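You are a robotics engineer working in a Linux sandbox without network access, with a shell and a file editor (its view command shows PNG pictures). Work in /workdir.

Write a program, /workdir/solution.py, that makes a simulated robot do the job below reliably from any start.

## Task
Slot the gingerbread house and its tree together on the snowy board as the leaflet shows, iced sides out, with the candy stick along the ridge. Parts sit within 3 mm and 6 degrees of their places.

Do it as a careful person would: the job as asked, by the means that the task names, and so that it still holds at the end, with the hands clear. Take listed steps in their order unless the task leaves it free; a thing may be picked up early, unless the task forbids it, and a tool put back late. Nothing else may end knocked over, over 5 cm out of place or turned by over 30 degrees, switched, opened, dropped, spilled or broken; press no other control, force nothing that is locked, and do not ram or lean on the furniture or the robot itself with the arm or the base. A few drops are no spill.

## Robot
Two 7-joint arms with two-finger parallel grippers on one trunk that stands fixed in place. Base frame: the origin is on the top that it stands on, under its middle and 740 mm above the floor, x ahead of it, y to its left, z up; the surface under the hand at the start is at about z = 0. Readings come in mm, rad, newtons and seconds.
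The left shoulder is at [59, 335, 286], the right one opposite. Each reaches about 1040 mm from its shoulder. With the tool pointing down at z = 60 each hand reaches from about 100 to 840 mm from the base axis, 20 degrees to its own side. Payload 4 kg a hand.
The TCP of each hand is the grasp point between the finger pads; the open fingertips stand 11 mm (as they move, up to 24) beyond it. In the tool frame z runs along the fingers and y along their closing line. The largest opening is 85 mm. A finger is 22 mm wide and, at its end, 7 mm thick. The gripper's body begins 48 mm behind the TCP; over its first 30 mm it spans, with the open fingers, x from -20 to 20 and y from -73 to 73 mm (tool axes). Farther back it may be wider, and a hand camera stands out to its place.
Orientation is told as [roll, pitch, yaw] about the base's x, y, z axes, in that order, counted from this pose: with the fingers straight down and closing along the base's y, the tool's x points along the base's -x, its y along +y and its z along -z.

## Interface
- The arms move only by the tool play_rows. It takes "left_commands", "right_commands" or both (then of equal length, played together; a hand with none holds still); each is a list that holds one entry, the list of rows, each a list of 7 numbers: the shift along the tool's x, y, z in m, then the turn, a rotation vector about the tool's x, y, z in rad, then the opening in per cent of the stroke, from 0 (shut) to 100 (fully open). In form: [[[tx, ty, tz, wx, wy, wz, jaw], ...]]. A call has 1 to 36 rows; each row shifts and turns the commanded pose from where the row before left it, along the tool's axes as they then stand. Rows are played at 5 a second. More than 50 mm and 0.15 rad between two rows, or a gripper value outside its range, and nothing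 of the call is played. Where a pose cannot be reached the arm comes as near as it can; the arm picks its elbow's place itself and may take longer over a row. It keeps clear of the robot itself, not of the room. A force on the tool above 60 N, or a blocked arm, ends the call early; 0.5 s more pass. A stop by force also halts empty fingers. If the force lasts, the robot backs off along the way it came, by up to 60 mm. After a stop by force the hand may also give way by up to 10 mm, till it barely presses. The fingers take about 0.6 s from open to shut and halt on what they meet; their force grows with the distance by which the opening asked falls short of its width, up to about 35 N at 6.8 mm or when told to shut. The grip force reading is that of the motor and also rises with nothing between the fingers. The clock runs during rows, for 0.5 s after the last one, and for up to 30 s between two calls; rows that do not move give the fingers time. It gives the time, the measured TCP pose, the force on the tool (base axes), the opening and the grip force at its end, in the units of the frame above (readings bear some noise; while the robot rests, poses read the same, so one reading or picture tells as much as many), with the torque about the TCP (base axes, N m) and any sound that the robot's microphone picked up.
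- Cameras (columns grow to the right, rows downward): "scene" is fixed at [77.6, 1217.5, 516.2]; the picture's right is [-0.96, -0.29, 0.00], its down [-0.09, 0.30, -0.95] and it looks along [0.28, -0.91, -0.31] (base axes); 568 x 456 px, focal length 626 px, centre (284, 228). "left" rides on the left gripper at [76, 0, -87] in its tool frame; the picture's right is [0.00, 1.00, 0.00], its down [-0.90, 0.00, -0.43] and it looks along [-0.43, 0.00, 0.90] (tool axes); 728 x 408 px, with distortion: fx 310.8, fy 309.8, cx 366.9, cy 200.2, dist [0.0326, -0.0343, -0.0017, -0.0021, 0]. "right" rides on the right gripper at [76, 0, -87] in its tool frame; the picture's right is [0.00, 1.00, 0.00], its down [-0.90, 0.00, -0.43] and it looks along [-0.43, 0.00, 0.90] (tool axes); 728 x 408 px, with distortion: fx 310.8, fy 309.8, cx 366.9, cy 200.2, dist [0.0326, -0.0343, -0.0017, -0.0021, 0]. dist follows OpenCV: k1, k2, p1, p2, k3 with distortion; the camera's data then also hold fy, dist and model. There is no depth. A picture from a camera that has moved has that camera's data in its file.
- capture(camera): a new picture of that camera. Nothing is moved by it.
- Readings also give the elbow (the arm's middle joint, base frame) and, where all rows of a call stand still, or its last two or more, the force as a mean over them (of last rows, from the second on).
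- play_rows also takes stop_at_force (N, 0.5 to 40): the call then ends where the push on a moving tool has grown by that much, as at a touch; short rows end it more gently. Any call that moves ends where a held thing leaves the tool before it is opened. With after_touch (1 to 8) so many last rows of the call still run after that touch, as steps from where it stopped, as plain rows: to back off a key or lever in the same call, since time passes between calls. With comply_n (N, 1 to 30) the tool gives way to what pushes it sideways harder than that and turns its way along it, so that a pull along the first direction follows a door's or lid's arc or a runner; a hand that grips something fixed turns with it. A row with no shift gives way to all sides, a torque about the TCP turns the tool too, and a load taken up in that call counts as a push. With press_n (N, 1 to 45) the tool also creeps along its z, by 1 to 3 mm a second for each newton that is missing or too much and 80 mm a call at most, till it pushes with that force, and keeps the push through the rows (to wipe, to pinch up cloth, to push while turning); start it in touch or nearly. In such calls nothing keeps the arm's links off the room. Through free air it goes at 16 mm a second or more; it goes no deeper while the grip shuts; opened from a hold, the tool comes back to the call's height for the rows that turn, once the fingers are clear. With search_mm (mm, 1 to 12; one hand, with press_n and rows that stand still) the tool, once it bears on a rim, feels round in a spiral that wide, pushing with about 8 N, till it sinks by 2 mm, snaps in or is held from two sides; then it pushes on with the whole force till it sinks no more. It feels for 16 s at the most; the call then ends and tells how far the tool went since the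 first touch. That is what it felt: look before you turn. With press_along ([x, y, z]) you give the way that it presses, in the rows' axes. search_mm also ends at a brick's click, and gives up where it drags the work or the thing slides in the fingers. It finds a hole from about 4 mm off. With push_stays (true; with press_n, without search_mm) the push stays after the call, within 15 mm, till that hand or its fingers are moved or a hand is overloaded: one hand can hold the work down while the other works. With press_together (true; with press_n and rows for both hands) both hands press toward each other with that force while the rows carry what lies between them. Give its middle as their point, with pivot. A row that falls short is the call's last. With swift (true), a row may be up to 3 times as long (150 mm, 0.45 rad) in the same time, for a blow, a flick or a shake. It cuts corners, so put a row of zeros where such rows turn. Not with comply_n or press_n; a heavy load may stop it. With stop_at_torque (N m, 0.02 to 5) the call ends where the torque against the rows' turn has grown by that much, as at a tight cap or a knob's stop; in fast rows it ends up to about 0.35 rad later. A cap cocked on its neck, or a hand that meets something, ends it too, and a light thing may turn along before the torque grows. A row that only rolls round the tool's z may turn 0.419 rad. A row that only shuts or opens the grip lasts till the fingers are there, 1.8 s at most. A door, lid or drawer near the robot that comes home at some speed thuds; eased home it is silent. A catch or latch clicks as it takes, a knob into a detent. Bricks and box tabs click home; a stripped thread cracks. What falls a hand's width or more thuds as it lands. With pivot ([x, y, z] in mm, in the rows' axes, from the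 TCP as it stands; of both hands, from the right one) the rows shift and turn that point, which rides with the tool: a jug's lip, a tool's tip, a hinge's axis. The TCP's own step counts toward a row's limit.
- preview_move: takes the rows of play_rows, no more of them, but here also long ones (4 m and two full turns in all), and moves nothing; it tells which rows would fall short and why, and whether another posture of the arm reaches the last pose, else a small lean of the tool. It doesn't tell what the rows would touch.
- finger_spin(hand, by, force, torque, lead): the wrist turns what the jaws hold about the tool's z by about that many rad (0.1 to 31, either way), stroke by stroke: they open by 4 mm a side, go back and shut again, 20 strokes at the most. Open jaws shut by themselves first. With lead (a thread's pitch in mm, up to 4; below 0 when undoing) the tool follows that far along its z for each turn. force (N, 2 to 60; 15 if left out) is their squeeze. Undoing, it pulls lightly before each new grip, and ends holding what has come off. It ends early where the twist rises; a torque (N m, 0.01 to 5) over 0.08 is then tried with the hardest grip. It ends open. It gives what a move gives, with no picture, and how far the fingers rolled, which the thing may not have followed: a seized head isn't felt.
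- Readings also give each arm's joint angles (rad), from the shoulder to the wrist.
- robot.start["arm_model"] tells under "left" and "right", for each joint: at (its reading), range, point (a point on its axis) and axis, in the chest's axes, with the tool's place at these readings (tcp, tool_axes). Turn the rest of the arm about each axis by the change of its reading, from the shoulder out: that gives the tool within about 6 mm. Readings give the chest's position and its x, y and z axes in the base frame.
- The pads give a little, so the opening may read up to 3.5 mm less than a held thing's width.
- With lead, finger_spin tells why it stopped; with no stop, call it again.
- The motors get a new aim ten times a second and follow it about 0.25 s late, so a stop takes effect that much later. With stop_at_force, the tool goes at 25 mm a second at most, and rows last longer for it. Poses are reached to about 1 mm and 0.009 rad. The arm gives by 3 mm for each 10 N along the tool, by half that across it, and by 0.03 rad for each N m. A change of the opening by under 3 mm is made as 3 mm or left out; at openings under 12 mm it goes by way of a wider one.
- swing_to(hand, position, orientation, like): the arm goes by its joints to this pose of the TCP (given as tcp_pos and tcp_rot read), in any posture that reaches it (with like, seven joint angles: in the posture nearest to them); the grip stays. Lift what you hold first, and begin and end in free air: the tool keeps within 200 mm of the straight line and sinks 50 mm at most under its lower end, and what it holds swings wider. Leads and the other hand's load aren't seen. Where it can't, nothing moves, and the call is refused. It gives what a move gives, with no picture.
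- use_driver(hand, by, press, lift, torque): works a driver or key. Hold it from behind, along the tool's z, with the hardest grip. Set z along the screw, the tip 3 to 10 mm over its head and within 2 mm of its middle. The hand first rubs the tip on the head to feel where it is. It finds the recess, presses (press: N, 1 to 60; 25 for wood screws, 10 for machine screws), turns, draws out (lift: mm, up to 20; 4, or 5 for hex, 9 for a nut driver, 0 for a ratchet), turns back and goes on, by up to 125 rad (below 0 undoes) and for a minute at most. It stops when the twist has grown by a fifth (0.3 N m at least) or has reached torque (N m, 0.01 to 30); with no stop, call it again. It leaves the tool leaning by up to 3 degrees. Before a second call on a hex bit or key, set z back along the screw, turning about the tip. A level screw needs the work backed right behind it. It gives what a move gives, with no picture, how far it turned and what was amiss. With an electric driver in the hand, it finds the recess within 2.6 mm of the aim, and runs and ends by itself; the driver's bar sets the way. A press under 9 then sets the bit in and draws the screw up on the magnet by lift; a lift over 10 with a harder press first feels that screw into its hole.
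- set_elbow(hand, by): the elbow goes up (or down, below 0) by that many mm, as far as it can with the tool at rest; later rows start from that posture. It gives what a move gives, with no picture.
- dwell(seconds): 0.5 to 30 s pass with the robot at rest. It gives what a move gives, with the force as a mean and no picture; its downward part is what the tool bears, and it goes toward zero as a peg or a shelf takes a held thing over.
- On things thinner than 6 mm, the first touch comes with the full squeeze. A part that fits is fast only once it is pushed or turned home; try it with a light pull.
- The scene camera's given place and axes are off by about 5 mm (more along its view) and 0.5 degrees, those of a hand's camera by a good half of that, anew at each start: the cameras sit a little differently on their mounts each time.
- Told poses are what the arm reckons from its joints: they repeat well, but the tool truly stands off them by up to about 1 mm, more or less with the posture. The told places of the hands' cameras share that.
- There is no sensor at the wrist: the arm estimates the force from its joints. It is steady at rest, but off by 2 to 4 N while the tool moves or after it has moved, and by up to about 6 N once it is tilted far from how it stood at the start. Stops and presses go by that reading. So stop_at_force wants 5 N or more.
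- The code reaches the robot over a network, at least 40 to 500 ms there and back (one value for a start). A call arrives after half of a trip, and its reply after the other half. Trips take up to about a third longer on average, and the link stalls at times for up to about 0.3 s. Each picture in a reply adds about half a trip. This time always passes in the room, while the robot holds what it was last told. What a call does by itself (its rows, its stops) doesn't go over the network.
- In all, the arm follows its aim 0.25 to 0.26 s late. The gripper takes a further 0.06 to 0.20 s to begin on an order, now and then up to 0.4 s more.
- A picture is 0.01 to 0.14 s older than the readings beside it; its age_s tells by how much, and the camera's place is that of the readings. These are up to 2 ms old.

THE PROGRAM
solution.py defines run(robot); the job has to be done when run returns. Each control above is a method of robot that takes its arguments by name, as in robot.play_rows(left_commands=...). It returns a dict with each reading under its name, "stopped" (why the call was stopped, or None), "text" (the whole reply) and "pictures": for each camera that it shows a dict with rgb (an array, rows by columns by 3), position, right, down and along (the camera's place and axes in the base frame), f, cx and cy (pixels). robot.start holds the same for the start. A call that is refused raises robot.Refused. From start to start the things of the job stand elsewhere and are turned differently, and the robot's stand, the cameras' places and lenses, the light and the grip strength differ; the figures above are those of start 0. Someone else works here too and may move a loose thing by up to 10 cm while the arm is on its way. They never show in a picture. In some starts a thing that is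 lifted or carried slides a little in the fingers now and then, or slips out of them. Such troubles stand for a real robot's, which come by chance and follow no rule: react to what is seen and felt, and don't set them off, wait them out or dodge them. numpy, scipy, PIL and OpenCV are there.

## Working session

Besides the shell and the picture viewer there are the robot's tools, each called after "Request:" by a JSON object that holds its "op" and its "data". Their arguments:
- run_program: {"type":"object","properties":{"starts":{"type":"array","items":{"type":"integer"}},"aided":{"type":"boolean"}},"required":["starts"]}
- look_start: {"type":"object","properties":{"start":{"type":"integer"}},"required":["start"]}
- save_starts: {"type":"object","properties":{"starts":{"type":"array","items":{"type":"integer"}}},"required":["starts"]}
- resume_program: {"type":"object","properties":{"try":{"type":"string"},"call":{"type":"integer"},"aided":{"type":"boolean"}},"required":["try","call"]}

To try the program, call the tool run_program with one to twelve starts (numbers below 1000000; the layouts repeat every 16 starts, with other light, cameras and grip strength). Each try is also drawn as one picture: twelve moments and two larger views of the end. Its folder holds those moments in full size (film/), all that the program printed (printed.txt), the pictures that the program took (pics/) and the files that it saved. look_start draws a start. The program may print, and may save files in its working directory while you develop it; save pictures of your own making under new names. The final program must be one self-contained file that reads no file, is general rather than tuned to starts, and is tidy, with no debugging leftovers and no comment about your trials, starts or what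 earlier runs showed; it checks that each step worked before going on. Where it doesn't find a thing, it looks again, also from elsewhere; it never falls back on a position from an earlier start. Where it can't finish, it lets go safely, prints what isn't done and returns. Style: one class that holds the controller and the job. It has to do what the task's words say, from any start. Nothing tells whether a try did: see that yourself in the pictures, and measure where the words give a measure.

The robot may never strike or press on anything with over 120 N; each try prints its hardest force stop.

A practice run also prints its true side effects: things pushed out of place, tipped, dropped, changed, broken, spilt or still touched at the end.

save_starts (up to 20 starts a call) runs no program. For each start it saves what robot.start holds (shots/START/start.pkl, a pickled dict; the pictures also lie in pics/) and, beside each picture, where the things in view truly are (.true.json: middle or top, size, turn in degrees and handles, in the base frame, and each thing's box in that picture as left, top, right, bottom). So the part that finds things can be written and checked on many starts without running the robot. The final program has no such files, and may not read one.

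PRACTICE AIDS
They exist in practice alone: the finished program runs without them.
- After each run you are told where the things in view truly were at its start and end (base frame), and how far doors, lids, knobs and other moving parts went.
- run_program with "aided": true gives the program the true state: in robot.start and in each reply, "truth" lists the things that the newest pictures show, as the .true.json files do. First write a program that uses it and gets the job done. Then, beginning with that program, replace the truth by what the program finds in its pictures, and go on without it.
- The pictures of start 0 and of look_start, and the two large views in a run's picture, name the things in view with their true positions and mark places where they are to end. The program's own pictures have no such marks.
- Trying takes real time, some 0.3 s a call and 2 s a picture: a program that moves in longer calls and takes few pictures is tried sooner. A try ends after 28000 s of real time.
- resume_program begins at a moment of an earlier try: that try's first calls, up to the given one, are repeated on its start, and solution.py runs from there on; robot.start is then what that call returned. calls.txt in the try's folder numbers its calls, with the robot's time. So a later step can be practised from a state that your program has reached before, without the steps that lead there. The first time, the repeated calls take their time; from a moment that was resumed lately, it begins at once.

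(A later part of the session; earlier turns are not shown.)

```bash
cd /workdir; python3 - <<'E'
import numpy as np
for grp in ([2,8],[3,9]):
    R=[eval(l) for s in grp for l in open(f'runs/011_start{s}/trace.txt')]
    for lo in np.arange(.5,1.8,.1):
        r=[x for x in R if lo<=x[2]<lo+.1]
        if r: print(grp,round(lo,1),len(r),'spikes',sum(max(x[11],x[14])>12 for x in r),'nocontact',sum(x[14]<1.0 for x in r),'median',np.median([x[14] for x in r]))
E
cat src/e_class.py
```

```text
[2, 8] 0.5 9 spikes 0 nocontact 4 median 1.5
[2, 8] 0.6 11 spikes 0 nocontact 8 median 0.7
[2, 8] 0.7 20 spikes 0 nocontact 7 median 1.4
[2, 8] 0.8 12 spikes 1 nocontact 6 median 0.95
[2, 8] 0.9 10 spikes 0 nocontact 5 median 0.95
[2, 8] 1.0 13 spikes 2 nocontact 3 median 2.3
[2, 8] 1.1 11 spikes 4 nocontact 0 median 4.4
[2, 8] 1.2 11 spikes 4 nocontact 3 median 4.5
[2, 8] 1.3 10 spikes 7 nocontact 0 median 29.1
[2, 8] 1.4 6 spikes 5 nocontact 0 median 25.05
[2, 8] 1.5 10 spikes 9 nocontact 0 median 20.35
[2, 8] 1.6 11 spikes 9 nocontact 0 median 19.5
[2, 8] 1.7 14 spikes 14 nocontact 0 median 19.95
[3, 9] 0.5 7 spikes 0 nocontact 3 median 2.2
[3, 9] 0.6 7 spikes 0 nocontact 3 median 1.6
[3, 9] 0.7 8 spikes 0 nocontact 0 median 3.9
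[3, 9] 0.8 9 spikes 0 nocontact 0 median 3.1
[3, 9] 0.9 10 spikes 0 nocontact 1 median 3.5
[3, 9] 1.0 5 spikes 0 nocontact 0 median 4.5
[3, 9] 1.1 8 spikes 1 nocontact 0 median 4.35
[3, 9] 1.2 9 spikes 2 nocontact 1 median 4.1
[3, 9] 1.3 7 spikes 3 nocontact 0 median 4.7
[3, 9] 1.4 13 spikes 1 nocontact 0 median 4.2
[3, 9] 1.5 7 spikes 5 nocontact 0 median 23.7
[3, 9] 1.6 8 spikes 4 nocontact 0 median 13.4
[3, 9] 1.7 7 spikes 3 nocontact 0 median 5.5


# ---------------------------------------------------------------------------------- the job

PARKED = {"left": (330, 560, OVER_ALL), "right": (330, -560, OVER_ALL)}
STATIONS = [(300, 0, 15), (520, 0, 5), (500, 150, 5), (330, 150, 15), (330, -150, 15), (500, -150, 5)]
GRIP_HEIGHT = {"wall": 52, "gable": 94, "short tree": 56, "tall tree": 90.5}     # of the TCP
OPENING = {"roof": 46.0, "candy": 28.0, **dict.fromkeys(PLATES, 30.0)}
SQUEEZE = {"roof": 20.3, "candy": 8.5, **dict.fromkeys(PLATES, 5.8)}     # any tighter dents a biscuit
CONTACTS = {"wall": (8,), "gable": (60, 30), "short tree": (8,), "tall tree": (64, 32),
            "roof": (12,), "candy": (4,)}    # how far short of home a part may first catch
RESTS_ON = {"gable": ("wall", 40), "roof": ("gable", 0), "candy": ("gable", -5), "tall tree": ("short tree", 40)}
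IN_HAND = {"roof": [2, 1, 4, 0.03, 0.08, 0.02], "candy": [0.5, 0.5, 2, 0.01, 0.02, 0.02],
           **dict.fromkeys(PLATES, [0.8, 0.5, 3, 0.01, 0.015, 0.01])}
IN_PLACE = [1.5, 1.5, 1.0, 0.04, 0.02, 0.02]
ON_TABLE = [8, 8, 1.0, 0.004, 0.004, 0.05]


def standard_grips(kind):
    """Ways to hold a part: the tool's pose in the part's frame, and a cost for being awkward."""
    grips = []
    for heading in (0, np.pi):
        for lean in (0, -20 * DEG, 20 * DEG):
            if kind == "roof":
                skews, point, depth = (0, -25 * DEG, 25 * DEG), 15 + 7 * abs(lean), TIP - 6
            elif kind == "candy":
                skews, point, depth = (0,), 4 * abs(lean), TIP - 3.5
            else:
                skews, point, depth = (0,), GRIP_HEIGHT[kind] - 12 + 10 * abs(lean), 12
            for skew in skews:
                grip = shift(z=point) @ turn(Z * (heading + skew)) @ DOWN @ turn(Y * lean) @ shift(z=-depth)
                grips.append((grip, abs(lean) * (8 if kind == "roof" else 40) + abs(skew) * 5))
    return grips


class HouseBuilder:
    def __init__(self, robot):
        self.robot = robot
        self.now = robot.start
        self.arms = {hand: make_arm(robot.start, hand) for hand in HANDS}
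        self.aim = {hand: self.tool(hand) for hand in HANDS}
        self.jaw = dict.fromkeys(HANDS, 100.0)
        self.mounts = {hand: inverse(self.tool(hand)) @ camera_pose(robot.start["pictures"][hand])
                       for hand in HANDS}
        self.calibrated = set()
        self.parked = set()
        self.board = None
        self.parts = []
        self.held = None
        self.dropped = []

    # ------------------------------------------------------------------------------ moving

    def tool(self, hand):
        rolled = turn(Rotation.from_euler("xyz", self.now[hand + "_tcp_rot"]).as_rotvec())
        return shift(*self.now[hand + "_tcp_pos"]) @ rolled @ DOWN

    def joints(self, hand):
        return np.array(self.now[hand + "_joint angles"])

    def rows(self, hand, steps):
        """Rows from the hand's aim through steps of (pose, opening or None, longest shift)."""
        rows = []
        for goal, opening, stride in steps:
            if opening is not None:
                self.jaw[hand] = min(100.0, opening / 0.85)
            start, whole = self.aim[hand], difference(self.aim[hand], goal)
            count = int(np.ceil(max(norm(whole[:3]) / stride, norm(whole[3:]) / ROW_TURN, 0.5)))
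            for k in range(1, count + 1):
                pose = start @ offset(whole * k / count)
                row = difference(self.aim[hand], pose) * np.repeat([0.001, 1], 3)
                rows.append((np.round(row, 7).tolist() + [self.jaw[hand]], pose))
                self.aim[hand] = pose
        return rows

    def play(self, steps, **options):
        """Plays the steps of one or both hands, and tells whether they ran to their end."""
        rows = {hand: self.rows(hand, steps[hand]) for hand in steps}
        length = max(map(len, rows.values()))
        for hand, own in rows.items():
            own += [([0.0] * 6 + [self.jaw[hand]], self.aim[hand])] * (length - len(own))
        for first in range(0, length, 36):
            commands = {hand + "_commands": [[row for row, _ in own[first:first + 36]]]
                        for hand, own in rows.items()}
            self.now = self.robot.play_rows(**commands, **options)
            if self.now["stopped"]:
                for hand in rows:
                    self.aim[hand] = self.tool(hand)
                return False
        arrived = True
        for hand in rows:
            miss = difference(self.aim[hand], self.tool(hand))
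            near = norm(miss[:3]) < 4 and norm(miss[3:]) < 0.03
            if not (options and near):
                self.aim[hand] = self.aim[hand] @ offset(miss * (0.25 if near else 1))
            arrived &= near
        return arrived

    def ceiling(self, hand, poses):
        """The greatest height at which the arm still reaches each of these tool poses."""
        shoulder = self.arms[hand].shoulder
        wrist = poses[..., :3, 3] - WRIST * poses[..., :3, 2] - shoulder
        return poses[..., 2, 3] - wrist[..., 2] + np.sqrt(np.maximum(REACH ** 2 - norm(wrist[..., :2]) ** 2, 0))

    def strain(self, hand, joints, points, poses):
        """A cost for each posture: for joints near their ends, a low arm and the robot in the way."""
        arm = self.arms[hand]
        margin = np.minimum(joints - arm.limits[:, 0], arm.limits[:, 1] - joints)
        cost = (np.maximum(1 - margin / 0.3, 0) ** 2 * [10, 10, 10, 25, 10, 20, 6]).sum(1)
        cost += 8 * np.maximum(1 - abs(joints[:, 5]) / 0.3, 0)
        links = np.stack([points[:, 2], points[:, 3], (points[:, 3] + points[:, 5]) / 2], 1)
        cost += np.maximum(345 - points[:, 2, 2], 0) + np.maximum(345 - points[:, 3, 2], 0)
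        balls = np.array([(0, 0, -10, 30), (82, 0, -101, 26), (0, 0, -90, 60), (0, 0, -170, 60), (0, 0, -290, 52)])
        centres = np.concatenate([balls[:, :3] @ poses[:, :3, :3].transpose(0, 2, 1)
                                  + poses[:, None, :3, 3], links], 1)
        radii = np.r_[balls[:, 3], 48, 48, 48]
        other = HANDS[1 - HANDS.index(hand)]
        foot = self.arms[other].shoulder * [1, 1, 0]
        rods = [(0 * Z, 100 * Z, 50), (100 * Z, np.array([-190, 0, 850]), 20),
                (foot, foot + 700 * Z, 55), (np.array(PARKED[other]), np.array(PARKED[other]) + WRIST * Z, 90)]
        gap = np.min([segment_distance(centres, a, b) - radii - r for a, b, r in rods], (0, 2))
        own = segment_distance(centres[:, :5], arm.shoulder * [1, 1, 0], arm.shoulder) - radii[:5] - 52
        return cost + (np.maximum(35 - np.minimum(gap, own.min(1)), 0) / 5) ** 2

    def rehearse(self, hand, paths, counts):
        """Costs (about seconds) of many paths of tool coordinates, so many steps to each leg."""
        joints = np.tile(self.joints(hand), (len(paths), 1))
        cost = np.zeros(len(paths))
        for leg, count in enumerate(counts):
            start, span = paths[:, leg], paths[:, leg + 1] - paths[:, leg]
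            cost += np.maximum(norm(span[:, :3]) / ROW_SHIFT, norm(span[:, 3:]) / ROW_TURN) / 5
            worst = np.zeros(len(paths))
            for k in range(1, count + 1):
                goals = tool_poses(start + span * k / count)
                joints, miss, points = follow(self.arms[hand], joints, goals, 4 if k == count else 2)
                worst = np.maximum(worst, self.strain(hand, joints, points, goals))
            cost += worst + 5000 * np.maximum(miss - 0.005, 0)
        return cost

    @staticmethod
    def windings(start, goal):
        """The goal's coordinates, for turning there from the start one way round or the other."""
        angles = wrap(goal[5] - start[5]) + np.array([0, -2 * np.pi, 2 * np.pi])
        return [np.r_[goal[:5], start[5] + angle] for angle in angles if abs(angle) < 7]

    def easiest(self, hand, tours):
        """Of several tours through as many tool poses, the one that is easiest on the arm."""
        paths, owners = [], []
        for tour in tours:
            own = [[tool_coordinates(self.aim[hand])]]
            for pose in tour:
                own = [path + [end] for path in own for end in self.windings(path[-1], tool_coordinates(pose))]
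            paths += own
            owners += [tour] * len(own)
        return owners[np.argmin(self.rehearse(hand, np.array(paths), [6] * len(tours[0])))]

    def things(self):
        return [thing for thing in [self.board] + self.parts if thing and thing is not self.held]

    def clear_heights(self, hand, poses):
        """For each tool pose, the height at which the hand and its load pass over what is there."""
        balls = hand_balls(self.jaw[hand] * 0.85)
        if self.held:
            rim = apply(self.held.in_hand, SHAPES[self.held.kind][0].edges[::4, 0])
            balls = np.vstack([balls, np.c_[rim, np.zeros(len(rim))]])
        reach = balls[:, :3] @ poses[:, :3, :3].transpose(0, 2, 1)
        spots = reach[..., :2] + poses[:, None, :2, 3]
        ground = np.full(spots.shape[:2], 24.0)
        for thing in self.things():
            hull = apply(thing.pose, HULLS[thing.kind])
            middle, size, angle = cv2.minAreaRect(hull[:, :2].astype(np.float32))
            local = abs((spots - middle) @ turn(Z * angle * DEG)[:2, :2]) - np.array(size) / 2
            over = norm(np.maximum(local, 0)) < balls[:, 3] + 22
            ground[over] = np.maximum(ground[over], hull[:, 2].max())
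        return (ground + balls[:, 3] - reach[..., 2]).max(1) + 14

    def route(self, hand, goal, start=None, height=0.0):
        """Steps that take the hand to a pose, over all that stands between."""
        first = tool_coordinates(self.aim[hand] if start is None else start)
        ends = self.windings(first, tool_coordinates(goal))
        last = ends[np.argmin(self.rehearse(hand, np.array([[first, end] for end in ends]), [10]))]
        span = last - first
        count = int(max(norm(span[:2]) / ROW_SHIFT, norm(span[3:]) / ROW_TURN)) + 1
        fine = tool_poses(first + span * np.linspace(0, 1, 3 * count + 1)[:, None])
        need = np.maximum(self.clear_heights(hand, fine), np.minimum(height, self.ceiling(hand, fine)))
        need = np.maximum(need, np.minimum(fine[:, 2, 3], self.ceiling(hand, fine)))
        need = np.minimum(np.maximum.accumulate(need), np.maximum.accumulate(need[::-1])[::-1])
        need = np.maximum(need, np.maximum(np.r_[need[1:], 0], np.r_[0, need[:-1]]) - 8)
        poses = [at_height(pose, z) for pose, z in zip(fine[::3], need[::3])]
        if need[0] < first[2] + 10:
            poses = poses[1:]
        if need[-1] < last[2] + 10:
            poses = poses[:-1]
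        return [(pose, None, ROW_SHIFT + 1.5) for pose in poses + [goal]]

    def travel(self, hand, goal, opening=None, before=(), height=0.0):
        """Moves through free air, after some first steps; tells whether the hand got there."""
        if hand in self.parked:
            self.parked.discard(hand)
            height = OVER_ALL
        steps = self.route(hand, goal, before[-1][0] if before else None, height)
        steps[0] = (steps[0][0], opening, steps[0][2])
        if self.play({hand: list(before) + steps}):
            return True
        return not self.now["stopped"] and self.play({hand: [(goal, None, ROW_SHIFT)]})

    def parking(self, hand):
        """The steps to the hand's place of rest, where it keeps its heading relative to the arm."""
        shoulder, here = self.arms[hand].shoulder, tool_coordinates(self.aim[hand])
        bearings = [np.arctan2(*(np.array(spot[:2]) - shoulder[:2])[::-1]) for spot in (here, PARKED[hand])]
        heading = here[5] + wrap(bearings[1] - bearings[0])
        return self.route(hand, tool_poses(np.r_[PARKED[hand], 0, 0, heading]), height=OVER_ALL)

    def make_way_for(self, hand):
        other = HANDS[1 - HANDS.index(hand)]
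        if other not in self.parked:
            self.play({other: self.parking(other)})
            self.parked.add(other)

    def unwind(self, hand, goal):
        """Swings an arm that would reach a pose badly, high up, into an easy posture over it."""
        arm, here = self.arms[hand], tool_coordinates(self.aim[hand])
        direct = np.array([[here, self.windings(here, tool_coordinates(goal))[0]]])
        joints = self.joints(hand)
        if self.rehearse(hand, direct, [10])[0] < 14 and (joints[1] > 0 or abs(joints[0]) < 1.5):
            return
        top = min(OVER_ALL + 60, self.ceiling(hand, self.aim[hand]))
        self.play({hand: [(at_height(self.aim[hand], max(top, here[2])), None, ROW_SHIFT)]})
        goal = at_height(goal, OVER_ALL + 60)
        seeds = np.array([(base, 0.3, 0, 1.6, 0, 1.3, roll) for base in (-2, -1, 0, 1, 2) for roll in (-2, 0, 2)])
        goals = np.tile(goal, (len(seeds), 1, 1))
        joints, miss, points = follow(arm, seeds, goals, 30)
        cost = self.strain(hand, joints, points, goals) + 5000 * miss + 10 * abs(joints[:, 2])
        try:
            self.now = self.robot.swing_to(
                hand=hand, position=goal[:3, 3].tolist(),
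                orientation=Rotation.from_matrix((goal @ DOWN)[:3, :3]).as_euler("xyz").tolist(),
                like=np.clip(joints[np.argmin(cost)], *arm.limits.T).tolist())
        except self.robot.Refused:
            return
        self.aim[hand] = self.tool(hand)

    # ------------------------------------------------------------------------------ planning

    def hand_gap(self, pose, opening, part):
        """The least distance of the hand, at this pose, from the table and all things but one."""
        balls = hand_balls(opening)
        centres = apply(pose, balls[:, :3])
        gaps = [distance_to(SHAPES[thing.kind][:2], thing.pose, centres) for thing in self.things()
                if thing is not part and norm(thing.pose[:3, 3] - pose[:3, 3]) < 300]
        return (np.min(gaps + [centres[:, 2]], 0) - balls[:, 3]).min()

    def open_places(self, kind):
        taken = [part.place for part in self.parts if part.kind == kind]
        return [index for index in range(len(PLACES[kind])) if index not in taken]

    def choose(self, kind):
        """The easiest way to take a loose part of this kind to a place, minding the part after it."""
        loose = [part for part in self.parts if part.kind == kind and part.place is None]
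        places, plans = self.open_places(kind), []
        for hand in HANDS:
            here, own, paths = tool_coordinates(self.aim[hand]), [], []
            for part in loose:
                for grip, awkward in standard_grips(kind):
                    pick = part.pose @ grip
                    if self.ceiling(hand, pick) <= pick[2, 3]:
                        continue
                    for place in places:
                        for way in EITHER_WAY[kind]:
                            put = self.board.pose @ PLACES[kind][place] @ way @ grip
                            if self.ceiling(hand, put) <= put[2, 3]:
                                continue
                            cost = awkward + 6 * (hand in self.parked) + 5 * (kind == "roof" and put[2, 0] < 0)
                            for there in self.windings(here, tool_coordinates(pick)):
                                for home in self.windings(there, tool_coordinates(put)):
                                    up = [np.r_[spot[:2], spot[2] + 100, spot[3:]] for spot in (there, home)]
                                    paths.append([here, up[0], there, up[0], up[1], home])
                                    own.append(Record(hand=hand, part=part, grip=grip, place=place, way=way,
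                                                      pick=pick, put=put, cost=cost))
            if own:
                for plan, cost in zip(own, self.rehearse(hand, np.array(paths), [6, 1, 1, 6, 1])):
                    plan.cost += cost
            plans += own
        best = {}
        for plan in sorted(plans, key=lambda plan: plan.cost):
            key = (id(plan.part), plan.place)
            if key not in best and plan.cost < 400 and min(
                    self.hand_gap(pose, OPENING[kind], plan.part) for pose in (plan.pick, plan.put)) > -1.5:
                best[key] = plan

        def with_next(plan):
            rest = [other.cost for other in best.values()
                    if other.part is not plan.part and other.place != plan.place]
            return plan.cost + 0.95 * min(rest, default=500)

        return min(best.values(), key=with_next, default=None)
```

```bash
cd /workdir; cat src/f_job.py; cat dev/logged.py
```

```text
    # ------------------------------------------------------------------------------ looking

    def wait(self, seconds=0.5):
        self.now = self.robot.dwell(seconds=seconds)

    def look(self, *hands):
        """New views from these hands, once they are at rest."""
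        self.wait()
        return [make_view(self.robot.capture(camera=hand)["pictures"][hand], hand, self.tool(hand),
                          self.mounts[hand], self.now[hand + "_opening"]) for hand in hands]

    def placed(self, kind=None):
        return [part for part in self.parts if part.place is not None and kind in (None, part.kind)]

    def move_board(self, pose):
        """Takes note of a new pose of the board; what stands on it has come along."""
        for part in self.placed():
            part.pose = pose @ inverse(self.board.pose) @ part.pose
        self.board.pose = pose

    def follow_board(self, views, mounts=None):
        """Brings the board's pose up to date, wherever it now is in the views."""
        known = self.placed() + [self.held] * bool(self.held)
        board = Record(kind="board", pose=self.board.pose)
        if not measure(views, board, ON_TABLE, known) or board.support < 0.75:
            board = max([board] + find(["board"], views, [self.held] * bool(self.held)), key=lambda one: one.support)
            if board.pose[:3, 0] @ self.board.pose[:3, 0] < 0:
                board.pose = board.pose @ turn(Z * np.pi)
        if not is_seen(board):
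            return False
        self.move_board(board.pose)
        fit(views, [board], ON_TABLE, known, (5, 3, 3), mounts)
        self.move_board(board.pose)
        return True

    def take_stock(self, views, thorough):
        """Finds the board and the loose parts anew; tells whether all of them are known."""
        mounts = None if self.calibrated else self.mounts
        if self.board is None:
            for board in find(["board"], views, []):
                fit(views, [board], ON_TABLE, [], (5, 3), mounts)
                if right_way_round(views, board, []):
                    self.board = board
        if self.board is None or not self.follow_board(views, mounts):
            return False
        self.parts = self.placed()
        for part in self.placed():
            probe = Record(kind=part.kind, pose=part.pose)
            measure(views, probe, IN_PLACE, [other for other in self.things() if other is not part], (5, 3))
            if probe.shown > 60 and probe.support < 0.3:
                self.parts = [other for other in self.parts if other is not part]
                self.dropped.append(part.kind)
        upright = self.missing()
        for kind in self.dropped:
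            if kind in upright:
                upright.remove(kind)
        self.parts += find(upright, views, self.things())
        if self.dropped or thorough:
            self.parts += find(self.missing(), views, self.things(), fallen=True)
        clear = [right_way_round(views, part, [other for other in self.things() if other is not part])
                 for part in self.parts if part.place is None]
        return all(clear) and not self.missing()

    def missing(self):
        return [kind for kind in PLACES
                for _ in PLACES[kind][sum(part.kind == kind for part in self.parts):]]

    def survey(self):
        """Looks over the table, from as many stations as it takes to know where everything is."""
        views = []
        for count, (x, y, lean) in enumerate(STATIONS, 1):
            steps = {}
            for hand in sorted(HANDS, key=lambda hand: hand in self.parked):
                spot = shift(x, y + (200 if hand == "left" else -200), OVER_ALL)
                poses = [[spot @ turn(Z * heading) @ turn(Y * lean * DEG) @ DOWN] for heading in (0, -0.4, 0.4)]
                goal = self.easiest(hand, poses)[0]
                if self.board is None and count == 1:
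                    self.unwind(hand, goal)
                steps[hand] = self.route(hand, goal, height=OVER_ALL)
                steps[hand][-1] = (goal, 85.0, ROW_SHIFT + 1.5)
                if self.parked and hand not in self.parked:
                    self.play({hand: steps.pop(hand)})
            self.play(steps)
            self.parked.clear()
            views += self.look(*HANDS)
            if count > 1 and self.take_stock(views, thorough=count > 3):
                return

    def calibrate(self, hand):
        """Learns how the hand's camera sits, from views of the board from three sides."""
        self.make_way_for(hand)
        x, y = self.board.pose[:2, 3]
        tours = [[tool_poses(np.array([x, y, z, 0, 0, first + sense * k * 80 * DEG]))
                  for k, z in enumerate((195, 240, 195))]
                 for first in np.arange(8) * np.pi / 4 for sense in (1, -1)]
        views = []
        for pose in self.easiest(hand, tours):
            self.travel(hand, pose, 85.0)
            views += self.look(hand)
        if self.follow_board(views, self.mounts):
            self.calibrated.add(hand)
        return hand in self.calibrated

    # ------------------------------------------------------------------------------ taking

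    def hover(self, hand, pose, height):
        """The pose backed off along the fingers to that height, or as far as the arm reaches."""
        backs = np.linspace(max(height - pose[2, 3], 0) / max(-pose[2, 2], 0.6), 0, 20)
        poses = np.array([pose @ shift(z=-back) for back in backs])
        return poses[np.argmax(self.ceiling(hand, poses) > poses[:, 2, 3])]

    def close_in(self, hand, part, grip, opening):
        """Comes down over a part, and measures it from two sides on the way."""
        spread = ANY_WAY if part.fallen else AS_IT_CAME
        pick = part.pose @ grip
        high = self.hover(hand, pick, 195)
        tours = [[shift(*high[:3, 3]) @ turn(Z * angle) @ shift(*-high[:3, 3]) @ high, high] for angle in (-0.9, 0.9)]
        self.travel(hand, self.easiest(hand, tours)[0], opening)
        views, before = self.look(hand), middle_of(part)
        if not measure(views, part, spread, self.things()) or norm(middle_of(part) - before) > 14:
            return False
        top = apply(part.pose, HULLS[part.kind])[:, 2].max()
        self.travel(hand, self.hover(hand, part.pose @ grip, max(top + TIP + 14, 85)))
        views += self.look(hand)
        return measure(views, part, spread, self.things(), (6, 3, 3))

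    def squeeze(self, hand, opening):
        """Shuts the fingers gently to that opening; tells whether something is between them."""
        here = self.aim[hand]
        self.play({hand: [(here, opening + 8, 5), (here, opening, 5), (here, None, 5)]})
        for _ in range(4):
            if self.now[hand + "_opening"] < opening + 2:
                break
            self.wait()
        return opening + 0.2 < self.now[hand + "_opening"] < opening + 3

    def let_go(self, hand, opening):
        """Opens the fingers where they are, and draws them back."""
        here, self.held = self.aim[hand], None
        self.play({hand: [(here, opening, 5), (here, None, 5)]})
        for _ in range(4):
            if self.now[hand + "_opening"] > opening - 3:
                break
            self.wait()
        self.play({hand: [(here @ shift(z=-30), None, 15), (shift(z=20) @ here @ shift(z=-45), None, 30)]})

    def take(self, plan):
        hand, part = plan.hand, plan.part
        if not self.close_in(hand, part, plan.grip, OPENING[part.kind]):
            return False
        pick = part.pose @ plan.grip
        self.play({hand: [(pick, None, 5)]}, stop_at_force=8)
        if norm(difference(pick, self.tool(hand))[:3]) > 4 or not self.squeeze(hand, SQUEEZE[part.kind]):
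            self.let_go(hand, OPENING[part.kind])
            return False
        part.in_hand = inverse(self.tool(hand)) @ part.pose
        part.in_hand[1, 3] -= apply(part.in_hand, apply(plan.grip, 15 * Z))[1]
        part.as_taken, self.held = part.in_hand, part
        return True

    # ------------------------------------------------------------------------------ putting

    def look_at_load(self, hand):
        """New views, with the held part measured in them; none if the part is gone."""
        part, views = self.held, self.look(hand)
        tool, tries = self.tool(hand), []
        for slide in (0,) if part.kind in PLATES else (0, 4, 8):
            tries.append(Record(kind=part.kind, pose=shift(z=-slide) @ tool @ part.as_taken))
            fit(views, tries[-1:], IN_HAND[part.kind])
            tries[-1].support -= slide / 200
        best = max(tries, key=lambda one: one.support)
        if best.support < 0.3 and self.now[hand + "_opening"] < SQUEEZE[part.kind] + 0.4:
            return []
        part.pose, part.in_hand = best.pose, inverse(tool) @ best.pose
        return views

    def nominal(self, kind, place):
        return self.board.pose @ PLACES[kind][place]

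    def home(self, plan):
        """Where the part is to go: its place, shifted to suit the parts that it slots onto."""
        home = self.nominal(plan.part.kind, plan.place) @ plan.way
        kind, height = RESTS_ON.get(plan.part.kind, ("", 0))
        joints, moves = [], []
        for support in self.placed(kind):
            nominal = self.nominal(kind, support.place)
            local = apply(inverse(nominal) @ home, height * Z) * [1, 0, 1]
            joints.append(apply(nominal, local))
            moves.append((apply(support.pose, local) - joints[-1]) * [1, 1, 0])
        if not joints:
            return home
        middle, span = np.mean(joints, 0), joints[-1] - joints[0]
        angle = cross2(span, moves[-1] - moves[0]) / (span @ span + 1)
        return shift(*middle + np.mean(moves, 0)) @ turn(Z * angle) @ shift(*-middle) @ home

    def is_home(self, part, place, slack=1.0):
        """Whether a part sits within 3 mm and 6 degrees of a place."""
        for way in EITHER_WAY[part.kind]:
            miss = difference(self.nominal(part.kind, place) @ way @ shift(*MIDDLE[part.kind]),
                              part.pose @ shift(*MIDDLE[part.kind]))
            angle = norm(miss[4:]) if part.kind == "candy" else norm(miss[3:])
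            if norm(miss[:3]) < 3 * slack and angle < 6 * DEG * slack:
                return True
        return False

    def bring(self, plan):
        """Carries the held part to just short of its place, watching it and the board."""
        hand, part = plan.hand, plan.part
        lift = [(shift(*part.pose[:3, 2] * 22) @ self.aim[hand], None, 11)]
        top = max([apply(other.pose, HULLS[other.kind])[:, 2].max() for other in self.placed()], default=0)
        views = []
        for over in (True, False):
            goal = self.home(plan) @ shift(z=CONTACTS[part.kind][0] + 13)
            if over:
                goal = shift(z=max(top + 14 - apply(goal, HULLS[part.kind])[:, 2].min(), 25)) @ goal
            self.travel(hand, goal @ inverse(part.in_hand), before=lift * over)
            seen = [] if self.now["stopped"] else self.look_at_load(hand)
            if not seen or not self.follow_board(seen):
                return False
            views += seen
        fit(seen, self.placed(RESTS_ON.get(part.kind, ("",))[0]), IN_PLACE, self.things() + [part], (4, 3))
        return True

    def slot_in(self, plan):
        """Slides the held part home, slowly where it may catch, and stops when it meets a push."""
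        hand, part = plan.hand, plan.part
        contacts, home = CONTACTS[part.kind], self.home(plan)

        def at(short):
            return home @ shift(z=short) @ inverse(part.in_hand)

        steps = [(at(contacts[0] + 10), None, 5)] * 2
        for contact in contacts:
            steps += [(at(contact + 3), None, 5), (at(contact - 3), None, 3)]
        steps += [(at(3), None, 5)] * (contacts[-1] > 8) + [(at(-0.5 if part.kind == "candy" else -2), None, 2)]
        self.play({hand: steps}, stop_at_force=7)
        if not self.look_at_load(hand):
            return False
        return difference(home, part.pose)[2] < (3 if part.kind == "roof" else 8)

    def put(self, plan):
        hand, part = plan.hand, plan.part
        seated = self.bring(plan) and self.slot_in(plan)
        for _ in range(3):
            if seated or self.now[hand + "_opening"] < SQUEEZE[part.kind] + 0.2:
                break
            seated = self.bring(plan) and self.slot_in(plan)
        self.let_go(hand, OPENING[part.kind])
        if not seated:
            self.dropped.append(part.kind)
            return False
        part.place = plan.place
        part.pose = self.nominal(part.kind, plan.place) @ (plan.way if part.kind == "roof" else np.eye(4))
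        return self.check(hand, part)

    def check(self, hand, part):
        """Looks at a part just placed; one that is off its place counts as loose again."""
        here = tool_coordinates(self.aim[hand])
        side = part.pose[:3, 1] * np.sign(part.pose[:3, 1] @ (self.board.pose - part.pose)[:3, 3] + 1e-6)
        spot = middle_of(part) + 65 * side * (part.kind in PLATES)
        self.travel(hand, tool_poses(np.r_[spot[:2], 175, 0, 0, here[5]]), 60.0)
        views = self.look(hand)
        if not self.follow_board(views):
            return False
        if not measure(views, part, [3, 3, 3, 0.05, 0.03, 0.03], self.things()):
            part.place = None
            self.dropped.append(part.kind)
            return False
        if not self.is_home(part, part.place):
            part.place, part.fallen = None, True
        elif part.kind in self.dropped:
            self.dropped.remove(part.kind)
        return True

    # ------------------------------------------------------------------------------ the whole

    def next_plan(self):
        for kind in PLACES:
            below = RESTS_ON.get(kind, (kind,))[0] if kind != "candy" else "roof"
            if self.open_places(kind) and (below == kind or not self.open_places(below)):
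                plan = self.choose(kind)
                if plan:
                    return plan
        return None

    def build(self):
        self.survey()
        for _ in range(16):
            plan = self.board and self.next_plan()
            if not plan:
                break
            self.make_way_for(plan.hand)
            if not ((plan.hand in self.calibrated or self.calibrate(plan.hand)) and self.take(plan) and self.put(plan)):
                self.survey()
        for hand in HANDS:
            self.make_way_for(hand)
        undone = [kind for kind in PLACES for _ in self.open_places(kind)]
        print("Not in place: " + ", ".join(undone) if undone else "The house and its tree are built.")


def run(robot):
    HouseBuilder(robot).build()


# ---- development only: logs pictures, and compares with the truth when there is one
import pickle, time, sys, traceback
NAMES={'snowy cake board':'board','gingerbread side wall':'wall','gingerbread gable':'gable','gingerbread roof':'roof','short biscuit tree':'short tree','tall biscuit tree':'tall tree','candy stick':'candy'}
LOG=[]; OUT=[]
def note(*a): OUT.append(' '.join(map(str,a)))
def r1(v): return np.round(v,1).tolist()
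class Spy:
    def __init__(s,robot): s.r=robot; s.start=robot.start; s.Refused=robot.Refused; s.truth=[]; s.n=0; s.pics={}
    def __getattr__(s,name):
        def call(**kw):
            r=getattr(s.r,name)(**kw); s.n+=name!='preview_move'
            if name=='capture': s.pics[kw['camera']]=(r['pictures'][kw['camera']],r.get('truth',[]),s.n)
            else:
                extra=[l for l in r['text'].split('\n') if ':' not in l or any(w in l for w in ('sound','short','reach','thud'))]
                if r['stopped'] or extra: note('   !',s.n,r['t'],r['stopped'],str(extra)[:300])
            return r
        return call
class Logged(HouseBuilder):
    def look(self,*hands):
        views=super().look(*hands); tag=sys._getframe(1).f_code.co_name
        if tag=='look_at_load': tag=sys._getframe(2).f_code.co_name
        for v in views:
            p,truth,n=self.robot.pics[v.hand]; q=dict(p); q['rgb']=cv2.imencode('.png',p['rgb'])[1]
            LOG.append(dict(tag=tag,call=n,hand=v.hand,pic=q,truth=truth,tool=v.tool,opening=self.now[v.hand+'_opening'],t=self.now['t'],mount=self.mounts[v.hand].copy(),
                            held=self.held and dict(vars(self.held)),things=[dict(vars(t)) for t in self.things()]))
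        self.truth=[t for v in views for t in self.robot.pics[v.hand][1]]
        return views
    def err(self,part):
        T=[t for t in self.truth if NAMES.get(t['name'])==part.kind]
        s=f"{part.kind} s{getattr(part,'support',0):.2f}"
        if not T: return s
        m=middle_of(part)+4*Z*(part.kind=='board'); t=min(T,key=lambda t:norm(m-t['centre']))
        return s+f" err{r1(part.pose[:3,:3].T@(m-t['centre']))} tilt{t['tilt']}"
    def off(self,part,place):
        return r1(min((difference(self.nominal(part.kind,place)@w@shift(*MIDDLE[part.kind]),part.pose@shift(*MIDDLE[part.kind]))*[1,1,1,57,57,57] for w in EITHER_WAY[part.kind]),key=norm))
def traced(name,after):
    def method(self,*a,**k):
        r=getattr(HouseBuilder,name)(self,*a,**k)
        try: note(self.robot.n,round(self.now['t'],1),name,r if isinstance(r,(bool,np.bool_)) else '',after(self,r,*a))
        except Exception as e: note(name,'log error',repr(e))
        return r
    if hasattr(HouseBuilder,name): setattr(Logged,name,method)
traced('take_stock',lambda s,r,*a:'; '.join(s.err(p)+'F'*getattr(p,'fallen',0) for p in s.things() if getattr(p,'place',None) is None)+f' missing {s.missing()}')
traced('calibrate',lambda s,r,h:f"{h} {r1(s.mounts[h][:3,3])} {s.err(s.board)}")
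traced('next_plan',lambda s,r:r and f"{r.part.kind} {r.hand} place {r.place} cost {r.cost:.0f} grip {r1(tool_coordinates(r.grip)*[1,1,1,57,57,57])}")
traced('close_in',lambda s,r,h,p,*a:s.err(p))
traced('squeeze',lambda s,r,h,*a:f"{s.now[h+'_opening']} {s.now[h+'_grip_force']}N")
traced('look_at_load',lambda s,r,h:f"{s.err(s.held)} moved{r1(difference(s.held.as_taken,s.held.in_hand)*[1,1,1,57,57,57])} o{s.now[h+'_opening']}")
traced('bring',lambda s,r,p:s.err(s.board)+f" corr{r1(difference(s.nominal(p.part.kind,p.place)@p.way,s.home(p))*[1,1,1,57,57,57])}")
traced('slot_in',lambda s,r,p:f"off{s.off(p.part,p.place)} f{s.now[p.hand+'_ft_force']}")
traced('check',lambda s,r,h,p:s.err(p)+f" place {p.place} off{min((s.off(p,i) for i in range(len(PLACES[p.kind]))),key=norm)}")
def run(robot):
    b=Logged(Spy(robot))
    try: b.build()
    except Exception: print(traceback.format_exc()[-900:])
    finally:
        pickle.dump(LOG,open('log.pkl','wb')); open('trace.txt','w').write('\n'.join(OUT)+'\n')
```

```bash
cd /workdir; cat src/a_head.py src/b_shapes.py src/d_arm.py
```

```text
"""Builds the slot-together gingerbread house and its tree on the snowy board.

Lengths are in mm and angles in rad; a pose is a 4 x 4 matrix.  Parts are found by fitting their
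outlines to the pictures of the hand cameras, and are slotted in under a guard on the force.
"""
from types import SimpleNamespace as Record

import cv2
import numpy as np
from scipy.spatial.transform import Rotation

HANDS = ("left", "right")
X, Y, Z = np.eye(3)
DOWN = np.diag([-1.0, 1.0, -1.0, 1.0])       # the tool's axes with the fingers straight down
DEG = np.pi / 180


# ---------------------------------------------------------------------------------- poses

def shift(x=0.0, y=0.0, z=0.0):
    pose = np.eye(4)
    pose[:3, 3] = x, y, z
    return pose


def turn(rotation_vector):
    pose = np.eye(4)
    pose[:3, :3] = cv2.Rodrigues(np.asarray(rotation_vector, float))[0]
    return pose


def inverse(pose):
    return np.linalg.inv(pose)


def apply(pose, points):
    return points @ pose[:3, :3].T + pose[:3, 3]


def rotation_vector(pose):
    return Rotation.from_matrix(pose[..., :3, :3]).as_rotvec()


def offset(six):
    """The pose with this shift (three numbers) and rotation vector (three more)."""
    return shift(*six[:3]) @ turn(six[3:])


def difference(a, b):
    """The six numbers that lead from pose a to pose b, in the axes of a."""
    step = inverse(a) @ b
    return np.r_[step[:3, 3], rotation_vector(step)]


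def norm(vectors):
    return np.linalg.norm(vectors, axis=-1)


def unit(vectors):
    return vectors / np.maximum(norm(vectors), 1e-9)[..., None]


def wrap(angle):
    return (angle + np.pi) % (2 * np.pi) - np.pi


def at_height(pose, z):
    return shift(z=z - pose[2, 3]) @ pose


def tool_coordinates(pose):
    """A tool pose as position, lean (a level rotation vector) and heading."""
    axis = np.cross(-Z, pose[:3, 2])
    lean = unit(axis) * np.arctan2(norm(axis), -pose[2, 2])
    upright = turn(-lean) @ pose @ DOWN
    return np.r_[pose[:3, 3], lean[:2], np.arctan2(upright[1, 0], upright[0, 0])]


def tool_poses(coordinates):
    """The poses of many such coordinates."""
    rows = coordinates.reshape(-1, 6)
    turns = (Rotation.from_rotvec(np.c_[rows[:, 3:5], np.zeros(len(rows))])
             * Rotation.from_rotvec(rows[:, 5:] * Z))
    poses = np.tile(np.eye(4), (len(rows), 1, 1))
    poses[:, :3, :3] = turns.as_matrix() @ DOWN[:3, :3]
    poses[:, :3, 3] = rows[:, :3]
    return poses.reshape(coordinates.shape[:-1] + (4, 4))


# ---------------------------------------------------------------------------------- shapes
# A shape is a list of prisms.  An upright plate has x along it and z up from the middle of its
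# foot; its iced face looks along -y.  A roof has z out of its iced face and y along the ridge.

THICK = 7.0
SLOT = 4.3                                   # half a slot's width
PITCH = 40 * DEG                             # of the roof
PEAK = 108.9                                 # of a gable, over its foot
PEG = 47.0                                   # from the peak to a peg's middle, along the slope
STRIPE = 18.0                                # from one red stripe of the candy stick to the next
SNOW = 14.0                                  # the top of the snowy board
TRAY = 8.0                                   # the top of the boards that the parts come on
UPRIGHT = turn(X * np.pi / 2)
ALONG_X = turn(Y * np.pi / 2)


def prism(outline, thickness, frame, colour=None, role="body", spacing=3.0):
    """An outline (counter-clockwise) drawn out to both sides of the x-y plane of a frame.

    Its role is "body", or "mark" for icing and holes, which show on a body of the given colour.
    Points along its edges are kept with the normals of the two faces that meet there.
    """
    corners = np.array(outline, float)
    sides = np.roll(corners, -1, 0) - corners
    along = np.c_[unit(sides), np.zeros(len(sides))]
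    out = np.cross(along, Z)
    edges = []
    for i, length in enumerate(norm(sides)):
        start, count = np.r_[corners[i], 0], max(1, round(length / spacing))
        for cap in (1, -1) if thickness else (1,):
            for part in (np.arange(count) + 0.5) / count:
                point = start + along[i] * length * part + Z * cap * thickness / 2
                edges.append((point, along[i], Z * cap, out[i]))
        if thickness and np.cross(along[i - 1], along[i])[2] > 0.01:
            count = max(2, round(thickness / spacing))
            for part in (np.arange(count) + 0.5) / count - 0.5:
                edges.append((start + Z * thickness * part, Z, out[i - 1], out[i]))
    edges = np.array(edges) @ frame[:3, :3].T
    edges[:, 0] += frame[:3, 3]
    hull = apply(frame, np.vstack([np.c_[corners, np.full(len(corners), cap * thickness / 2)]
                                   for cap in (1, -1)]))
    return Record(corners=corners, sides=sides, half=thickness / 2, frame=frame, colour=colour,
                  role=role, edges=edges, hull=hull)


def box(x, y):
    return [(x, -y), (x, y), (-x, y), (-x, -y)]


def disc(radius, corners=12):
    angles = np.arange(corners) * 2 * np.pi / corners
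    return radius * np.c_[np.cos(angles), np.sin(angles)]


def rounded_box(x, y, radius):
    return [(sx * (x - radius) + radius * np.cos(a), sy * (y - radius) + radius * np.sin(a))
            for k, (sx, sy) in enumerate([(1, 1), (-1, 1), (-1, -1), (1, -1)])
            for a in (k + np.linspace(0, 1, 7)) * np.pi / 2]


def mirrored(right_half):
    return right_half + [(-x, z) for x, z in right_half[::-1] if x]


def slot(x, mouth, end):
    """A slot with a bevelled mouth, as an outline passes it from left to right."""
    neck = mouth + np.sign(end - mouth) * 5
    return [(x - SLOT - 2.5, mouth), (x - SLOT, neck), (x - SLOT, end),
            (x + SLOT, end), (x + SLOT, neck), (x + SLOT + 2.5, mouth)]


def on_slope(down, out):
    """The point of a gable so far down its slope and so far out from it."""
    return (down * np.cos(PITCH) + out * np.sin(PITCH),
            PEAK - down * np.sin(PITCH) + out * np.cos(PITCH))


def make_shapes():
    peg = [on_slope(PEG + down, out)
           for down, out in [(8, 0), (8, 7), (5, 12.2), (-5, 12.2), (-8, 7), (-8, 0)]]
    boughs = [(30, 0), (30, 9), (19.4, 26), (24.6, 26), (13.6, 47), (17.5, 47)]
    plates = {
        "wall": ("brown", [(58, 0), (58, 60)] + slot(40, 60, 30)[::-1]),
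        "gable": ("brown", slot(45, 0, 30.5) + [(63, 0), (63, 56)] + peg + [(0, PEAK)]),
        "short tree": ("green", boughs + [(10.2, 64)] + slot(0, 64, 32)[:2:-1]),
        "tall tree": ("green", slot(0, 0, 32.5)[3:] + boughs + [(0.8, 86)]),
    }
    shapes = {kind: [prism(mirrored(half), THICK, UPRIGHT, colour, spacing=2.5)]
              for kind, (colour, half) in plates.items()}
    shapes["roof"] = [prism(box(46, 62), THICK, shift(z=THICK / 2), "brown"),
                      prism(disc(11, 24), 13, shift(z=13.5))]
    shapes["roof"] += [prism(disc(3.5, 8), 0, shift(x, y, THICK + 0.7), "brown", "mark")
                       for x in (-28, 28) for y in (-48, -24, 0, 24, 48)]
    shapes["candy"] = [prism(disc(5, 16), 110, ALONG_X, "red")]
    shapes["board"] = [prism(box(130, 90), 12, shift(z=6), "red", spacing=6),
                       prism(rounded_box(122.4, 82.2, 20), 0, shift(z=SNOW), "red", "mark", 6)]
    return shapes


def make_places():
    """Where the leaflet puts the parts, in the frame of the snowy board and in its order."""
    house, tree = shift(-36, 0, SNOW), shift(88, -40, SNOW)
    both = [house, house @ turn(Z * np.pi)]
    x, z = on_slope(PEG, 0)
    return {
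        "wall": [side @ shift(45) @ turn(Z * np.pi / 2) for side in both],
        "gable": [side @ shift(y=-40) for side in both],
        "roof": [side @ shift(x, 0, z) @ turn(Y * PITCH) for side in both],
        "candy": [house @ shift(z=PEAK + 5) @ turn(Z * np.pi / 2)],
        "short tree": [tree @ turn(Z * np.pi / 2)],
        "tall tree": [tree],
    }


SHAPES = make_shapes()
PLACES = make_places()
PLATES = ("wall", "gable", "short tree", "tall tree")
HULLS = {kind: np.vstack([p.hull for p in shape]) for kind, shape in SHAPES.items()}
EITHER_WAY = {kind: [np.eye(4)] + [turn(Z * np.pi)] * (kind not in ("wall", "gable", "board"))
              for kind in SHAPES}


def outline_distance(solid, flat):
    """How far points of a prism's own plane lie outside its outline; below 0 inside."""
    rel = flat[:, None] - solid.corners
    part = np.clip((rel * solid.sides).sum(-1) / (solid.sides ** 2).sum(-1), 0, 1)
    distance = norm(rel - part[..., None] * solid.sides).min(1)
    height = rel[..., 1] / np.where(solid.sides[:, 1] == 0, 1e-9, solid.sides[:, 1])
    crossings = (height >= 0) & (height < 1) & (rel[..., 0] < height * solid.sides[:, 0])
    return np.where(crossings.sum(1) % 2, -distance, distance)


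def distance_to(shape, pose, points):
    """How far points lie from the bodies of a shape; below 0 inside."""
    nearest = np.full(len(points), np.inf)
    for solid in shape:
        if solid.role == "body":
            local = apply(inverse(pose @ solid.frame), points)
            apart = np.c_[outline_distance(solid, local[:, :2]), abs(local[:, 2]) - solid.half]
            nearest = np.minimum(nearest, norm(np.maximum(apart, 0)) + np.minimum(apart.max(1), 0))
    return nearest


# ---------------------------------------------------------------------------------- arm and hand

TIP = 24.0                                   # the fingertips of a nearly shut hand, beyond the TCP
WRIST = 310.0                                # from the TCP back to the wrist
REACH = 715.0                                # from the shoulder to the wrist, at the most
ROW_SHIFT, ROW_TURN = 48.0, 0.145            # the longest row
OVER_ALL = 345.0                             # a TCP this high clears the leaflet


def fingertip(opening):
    return min(TIP, np.sqrt(57.0 ** 2 - (opening / 2 - 5) ** 2) - 32)


def hand_balls(opening):
    """Balls (x, y, z, radius in the tool's frame) that fill the hand and its camera."""
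    inner, tip = opening / 2, fingertip(opening)
    finger = [(x, inner + 3.5, tip - 3.5, 3.5) for x in (-6, 6)]
    finger += [(x, inner + 5, tip - back, 5) for x in (-6, 6) for back in (11, 20, 30)]
    finger += [(x, inner + y, tip - back, r) for x in (-7, 7) for y, back, r in [(12, 46, 12), (22, 54, 12)]]
    finger += [(0, 42 + inner / 3, -75, 20)]
    body = [(0, 0, -70, 26), (0, 0, -100, 42), (0, 0, -140, 44), (0, 0, -190, 48), (0, 0, -250, 50),
            (82, 0, -101, 23), (55, 0, -118, 14), (-48, 0, -104, 22), (52, 0, -155, 28)]
    return np.array(finger + [(x, -y, z, r) for x, y, z, r in finger] + body, float)


def make_arm(start, hand):
    model, axes = start["arm_model"][hand], np.array(start["chest axes"])
    points = np.array(model["point"]) @ axes + start["chest position"]
    tool = shift(*(np.array(model["tcp"]) @ axes + start["chest position"]))
    tool[:3, :3] = (np.array(model["tool_axes"]) @ axes).T
    spin = unit(np.array(model["axis"]) @ axes)
    return Record(at=np.array(model["at"]), limits=np.array(model["range"]), points=points, spin=spin,
                  cross=np.cross(np.eye(3), spin[:, None]), tool=tool, shoulder=points[1])


def forward(arm, joints):
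    """For many sets of joint angles: tool poses, a point of each joint's axis, and the axes."""
    turned, moved = np.tile(np.eye(3), (len(joints), 1, 1)), np.zeros((len(joints), 3))
    points, axes = [], []
    for i, angle in enumerate((joints - arm.at).T[..., None, None]):
        points.append(turned @ arm.points[i] + moved)
        axes.append(turned @ arm.spin[i])
        turned = turned @ (np.eye(3) + np.sin(angle) * arm.cross[i]
                           + (1 - np.cos(angle)) * (arm.cross[i] @ arm.cross[i]))
        moved = points[-1] - turned @ arm.points[i]
    poses = np.tile(np.eye(4), (len(joints), 1, 1))
    poses[:, :3, :3], poses[:, :3, 3] = turned, moved
    return poses @ arm.tool, np.stack(points, 1), np.stack(axes, 1)


def follow(arm, joints, goals, rounds=2):
    """Brings many arms toward their goals by the least joint motion, as the controller does."""
    for _ in range(rounds):
        poses, points, axes = forward(arm, joints)
        miss = np.c_[(goals - poses)[:, :3, 3] / 300,
                     np.cross(poses[:, :3, :3], goals[:, :3, :3], axis=1).sum(2) / 2]
        slope = np.concatenate([np.cross(axes, poses[:, None, :3, 3] - points) / 300, axes], 2)
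        square = slope.transpose(0, 2, 1) @ slope + 2e-3 * np.eye(6)
        joints = joints + (slope @ np.linalg.solve(square, miss[..., None]))[..., 0]
    return joints, norm(miss), points


def segment_distance(points, start, end):
    part = np.clip((points - start) @ (end - start) / ((end - start) @ (end - start)), 0, 1)
    return norm(points - start - part[..., None] * (end - start))
```

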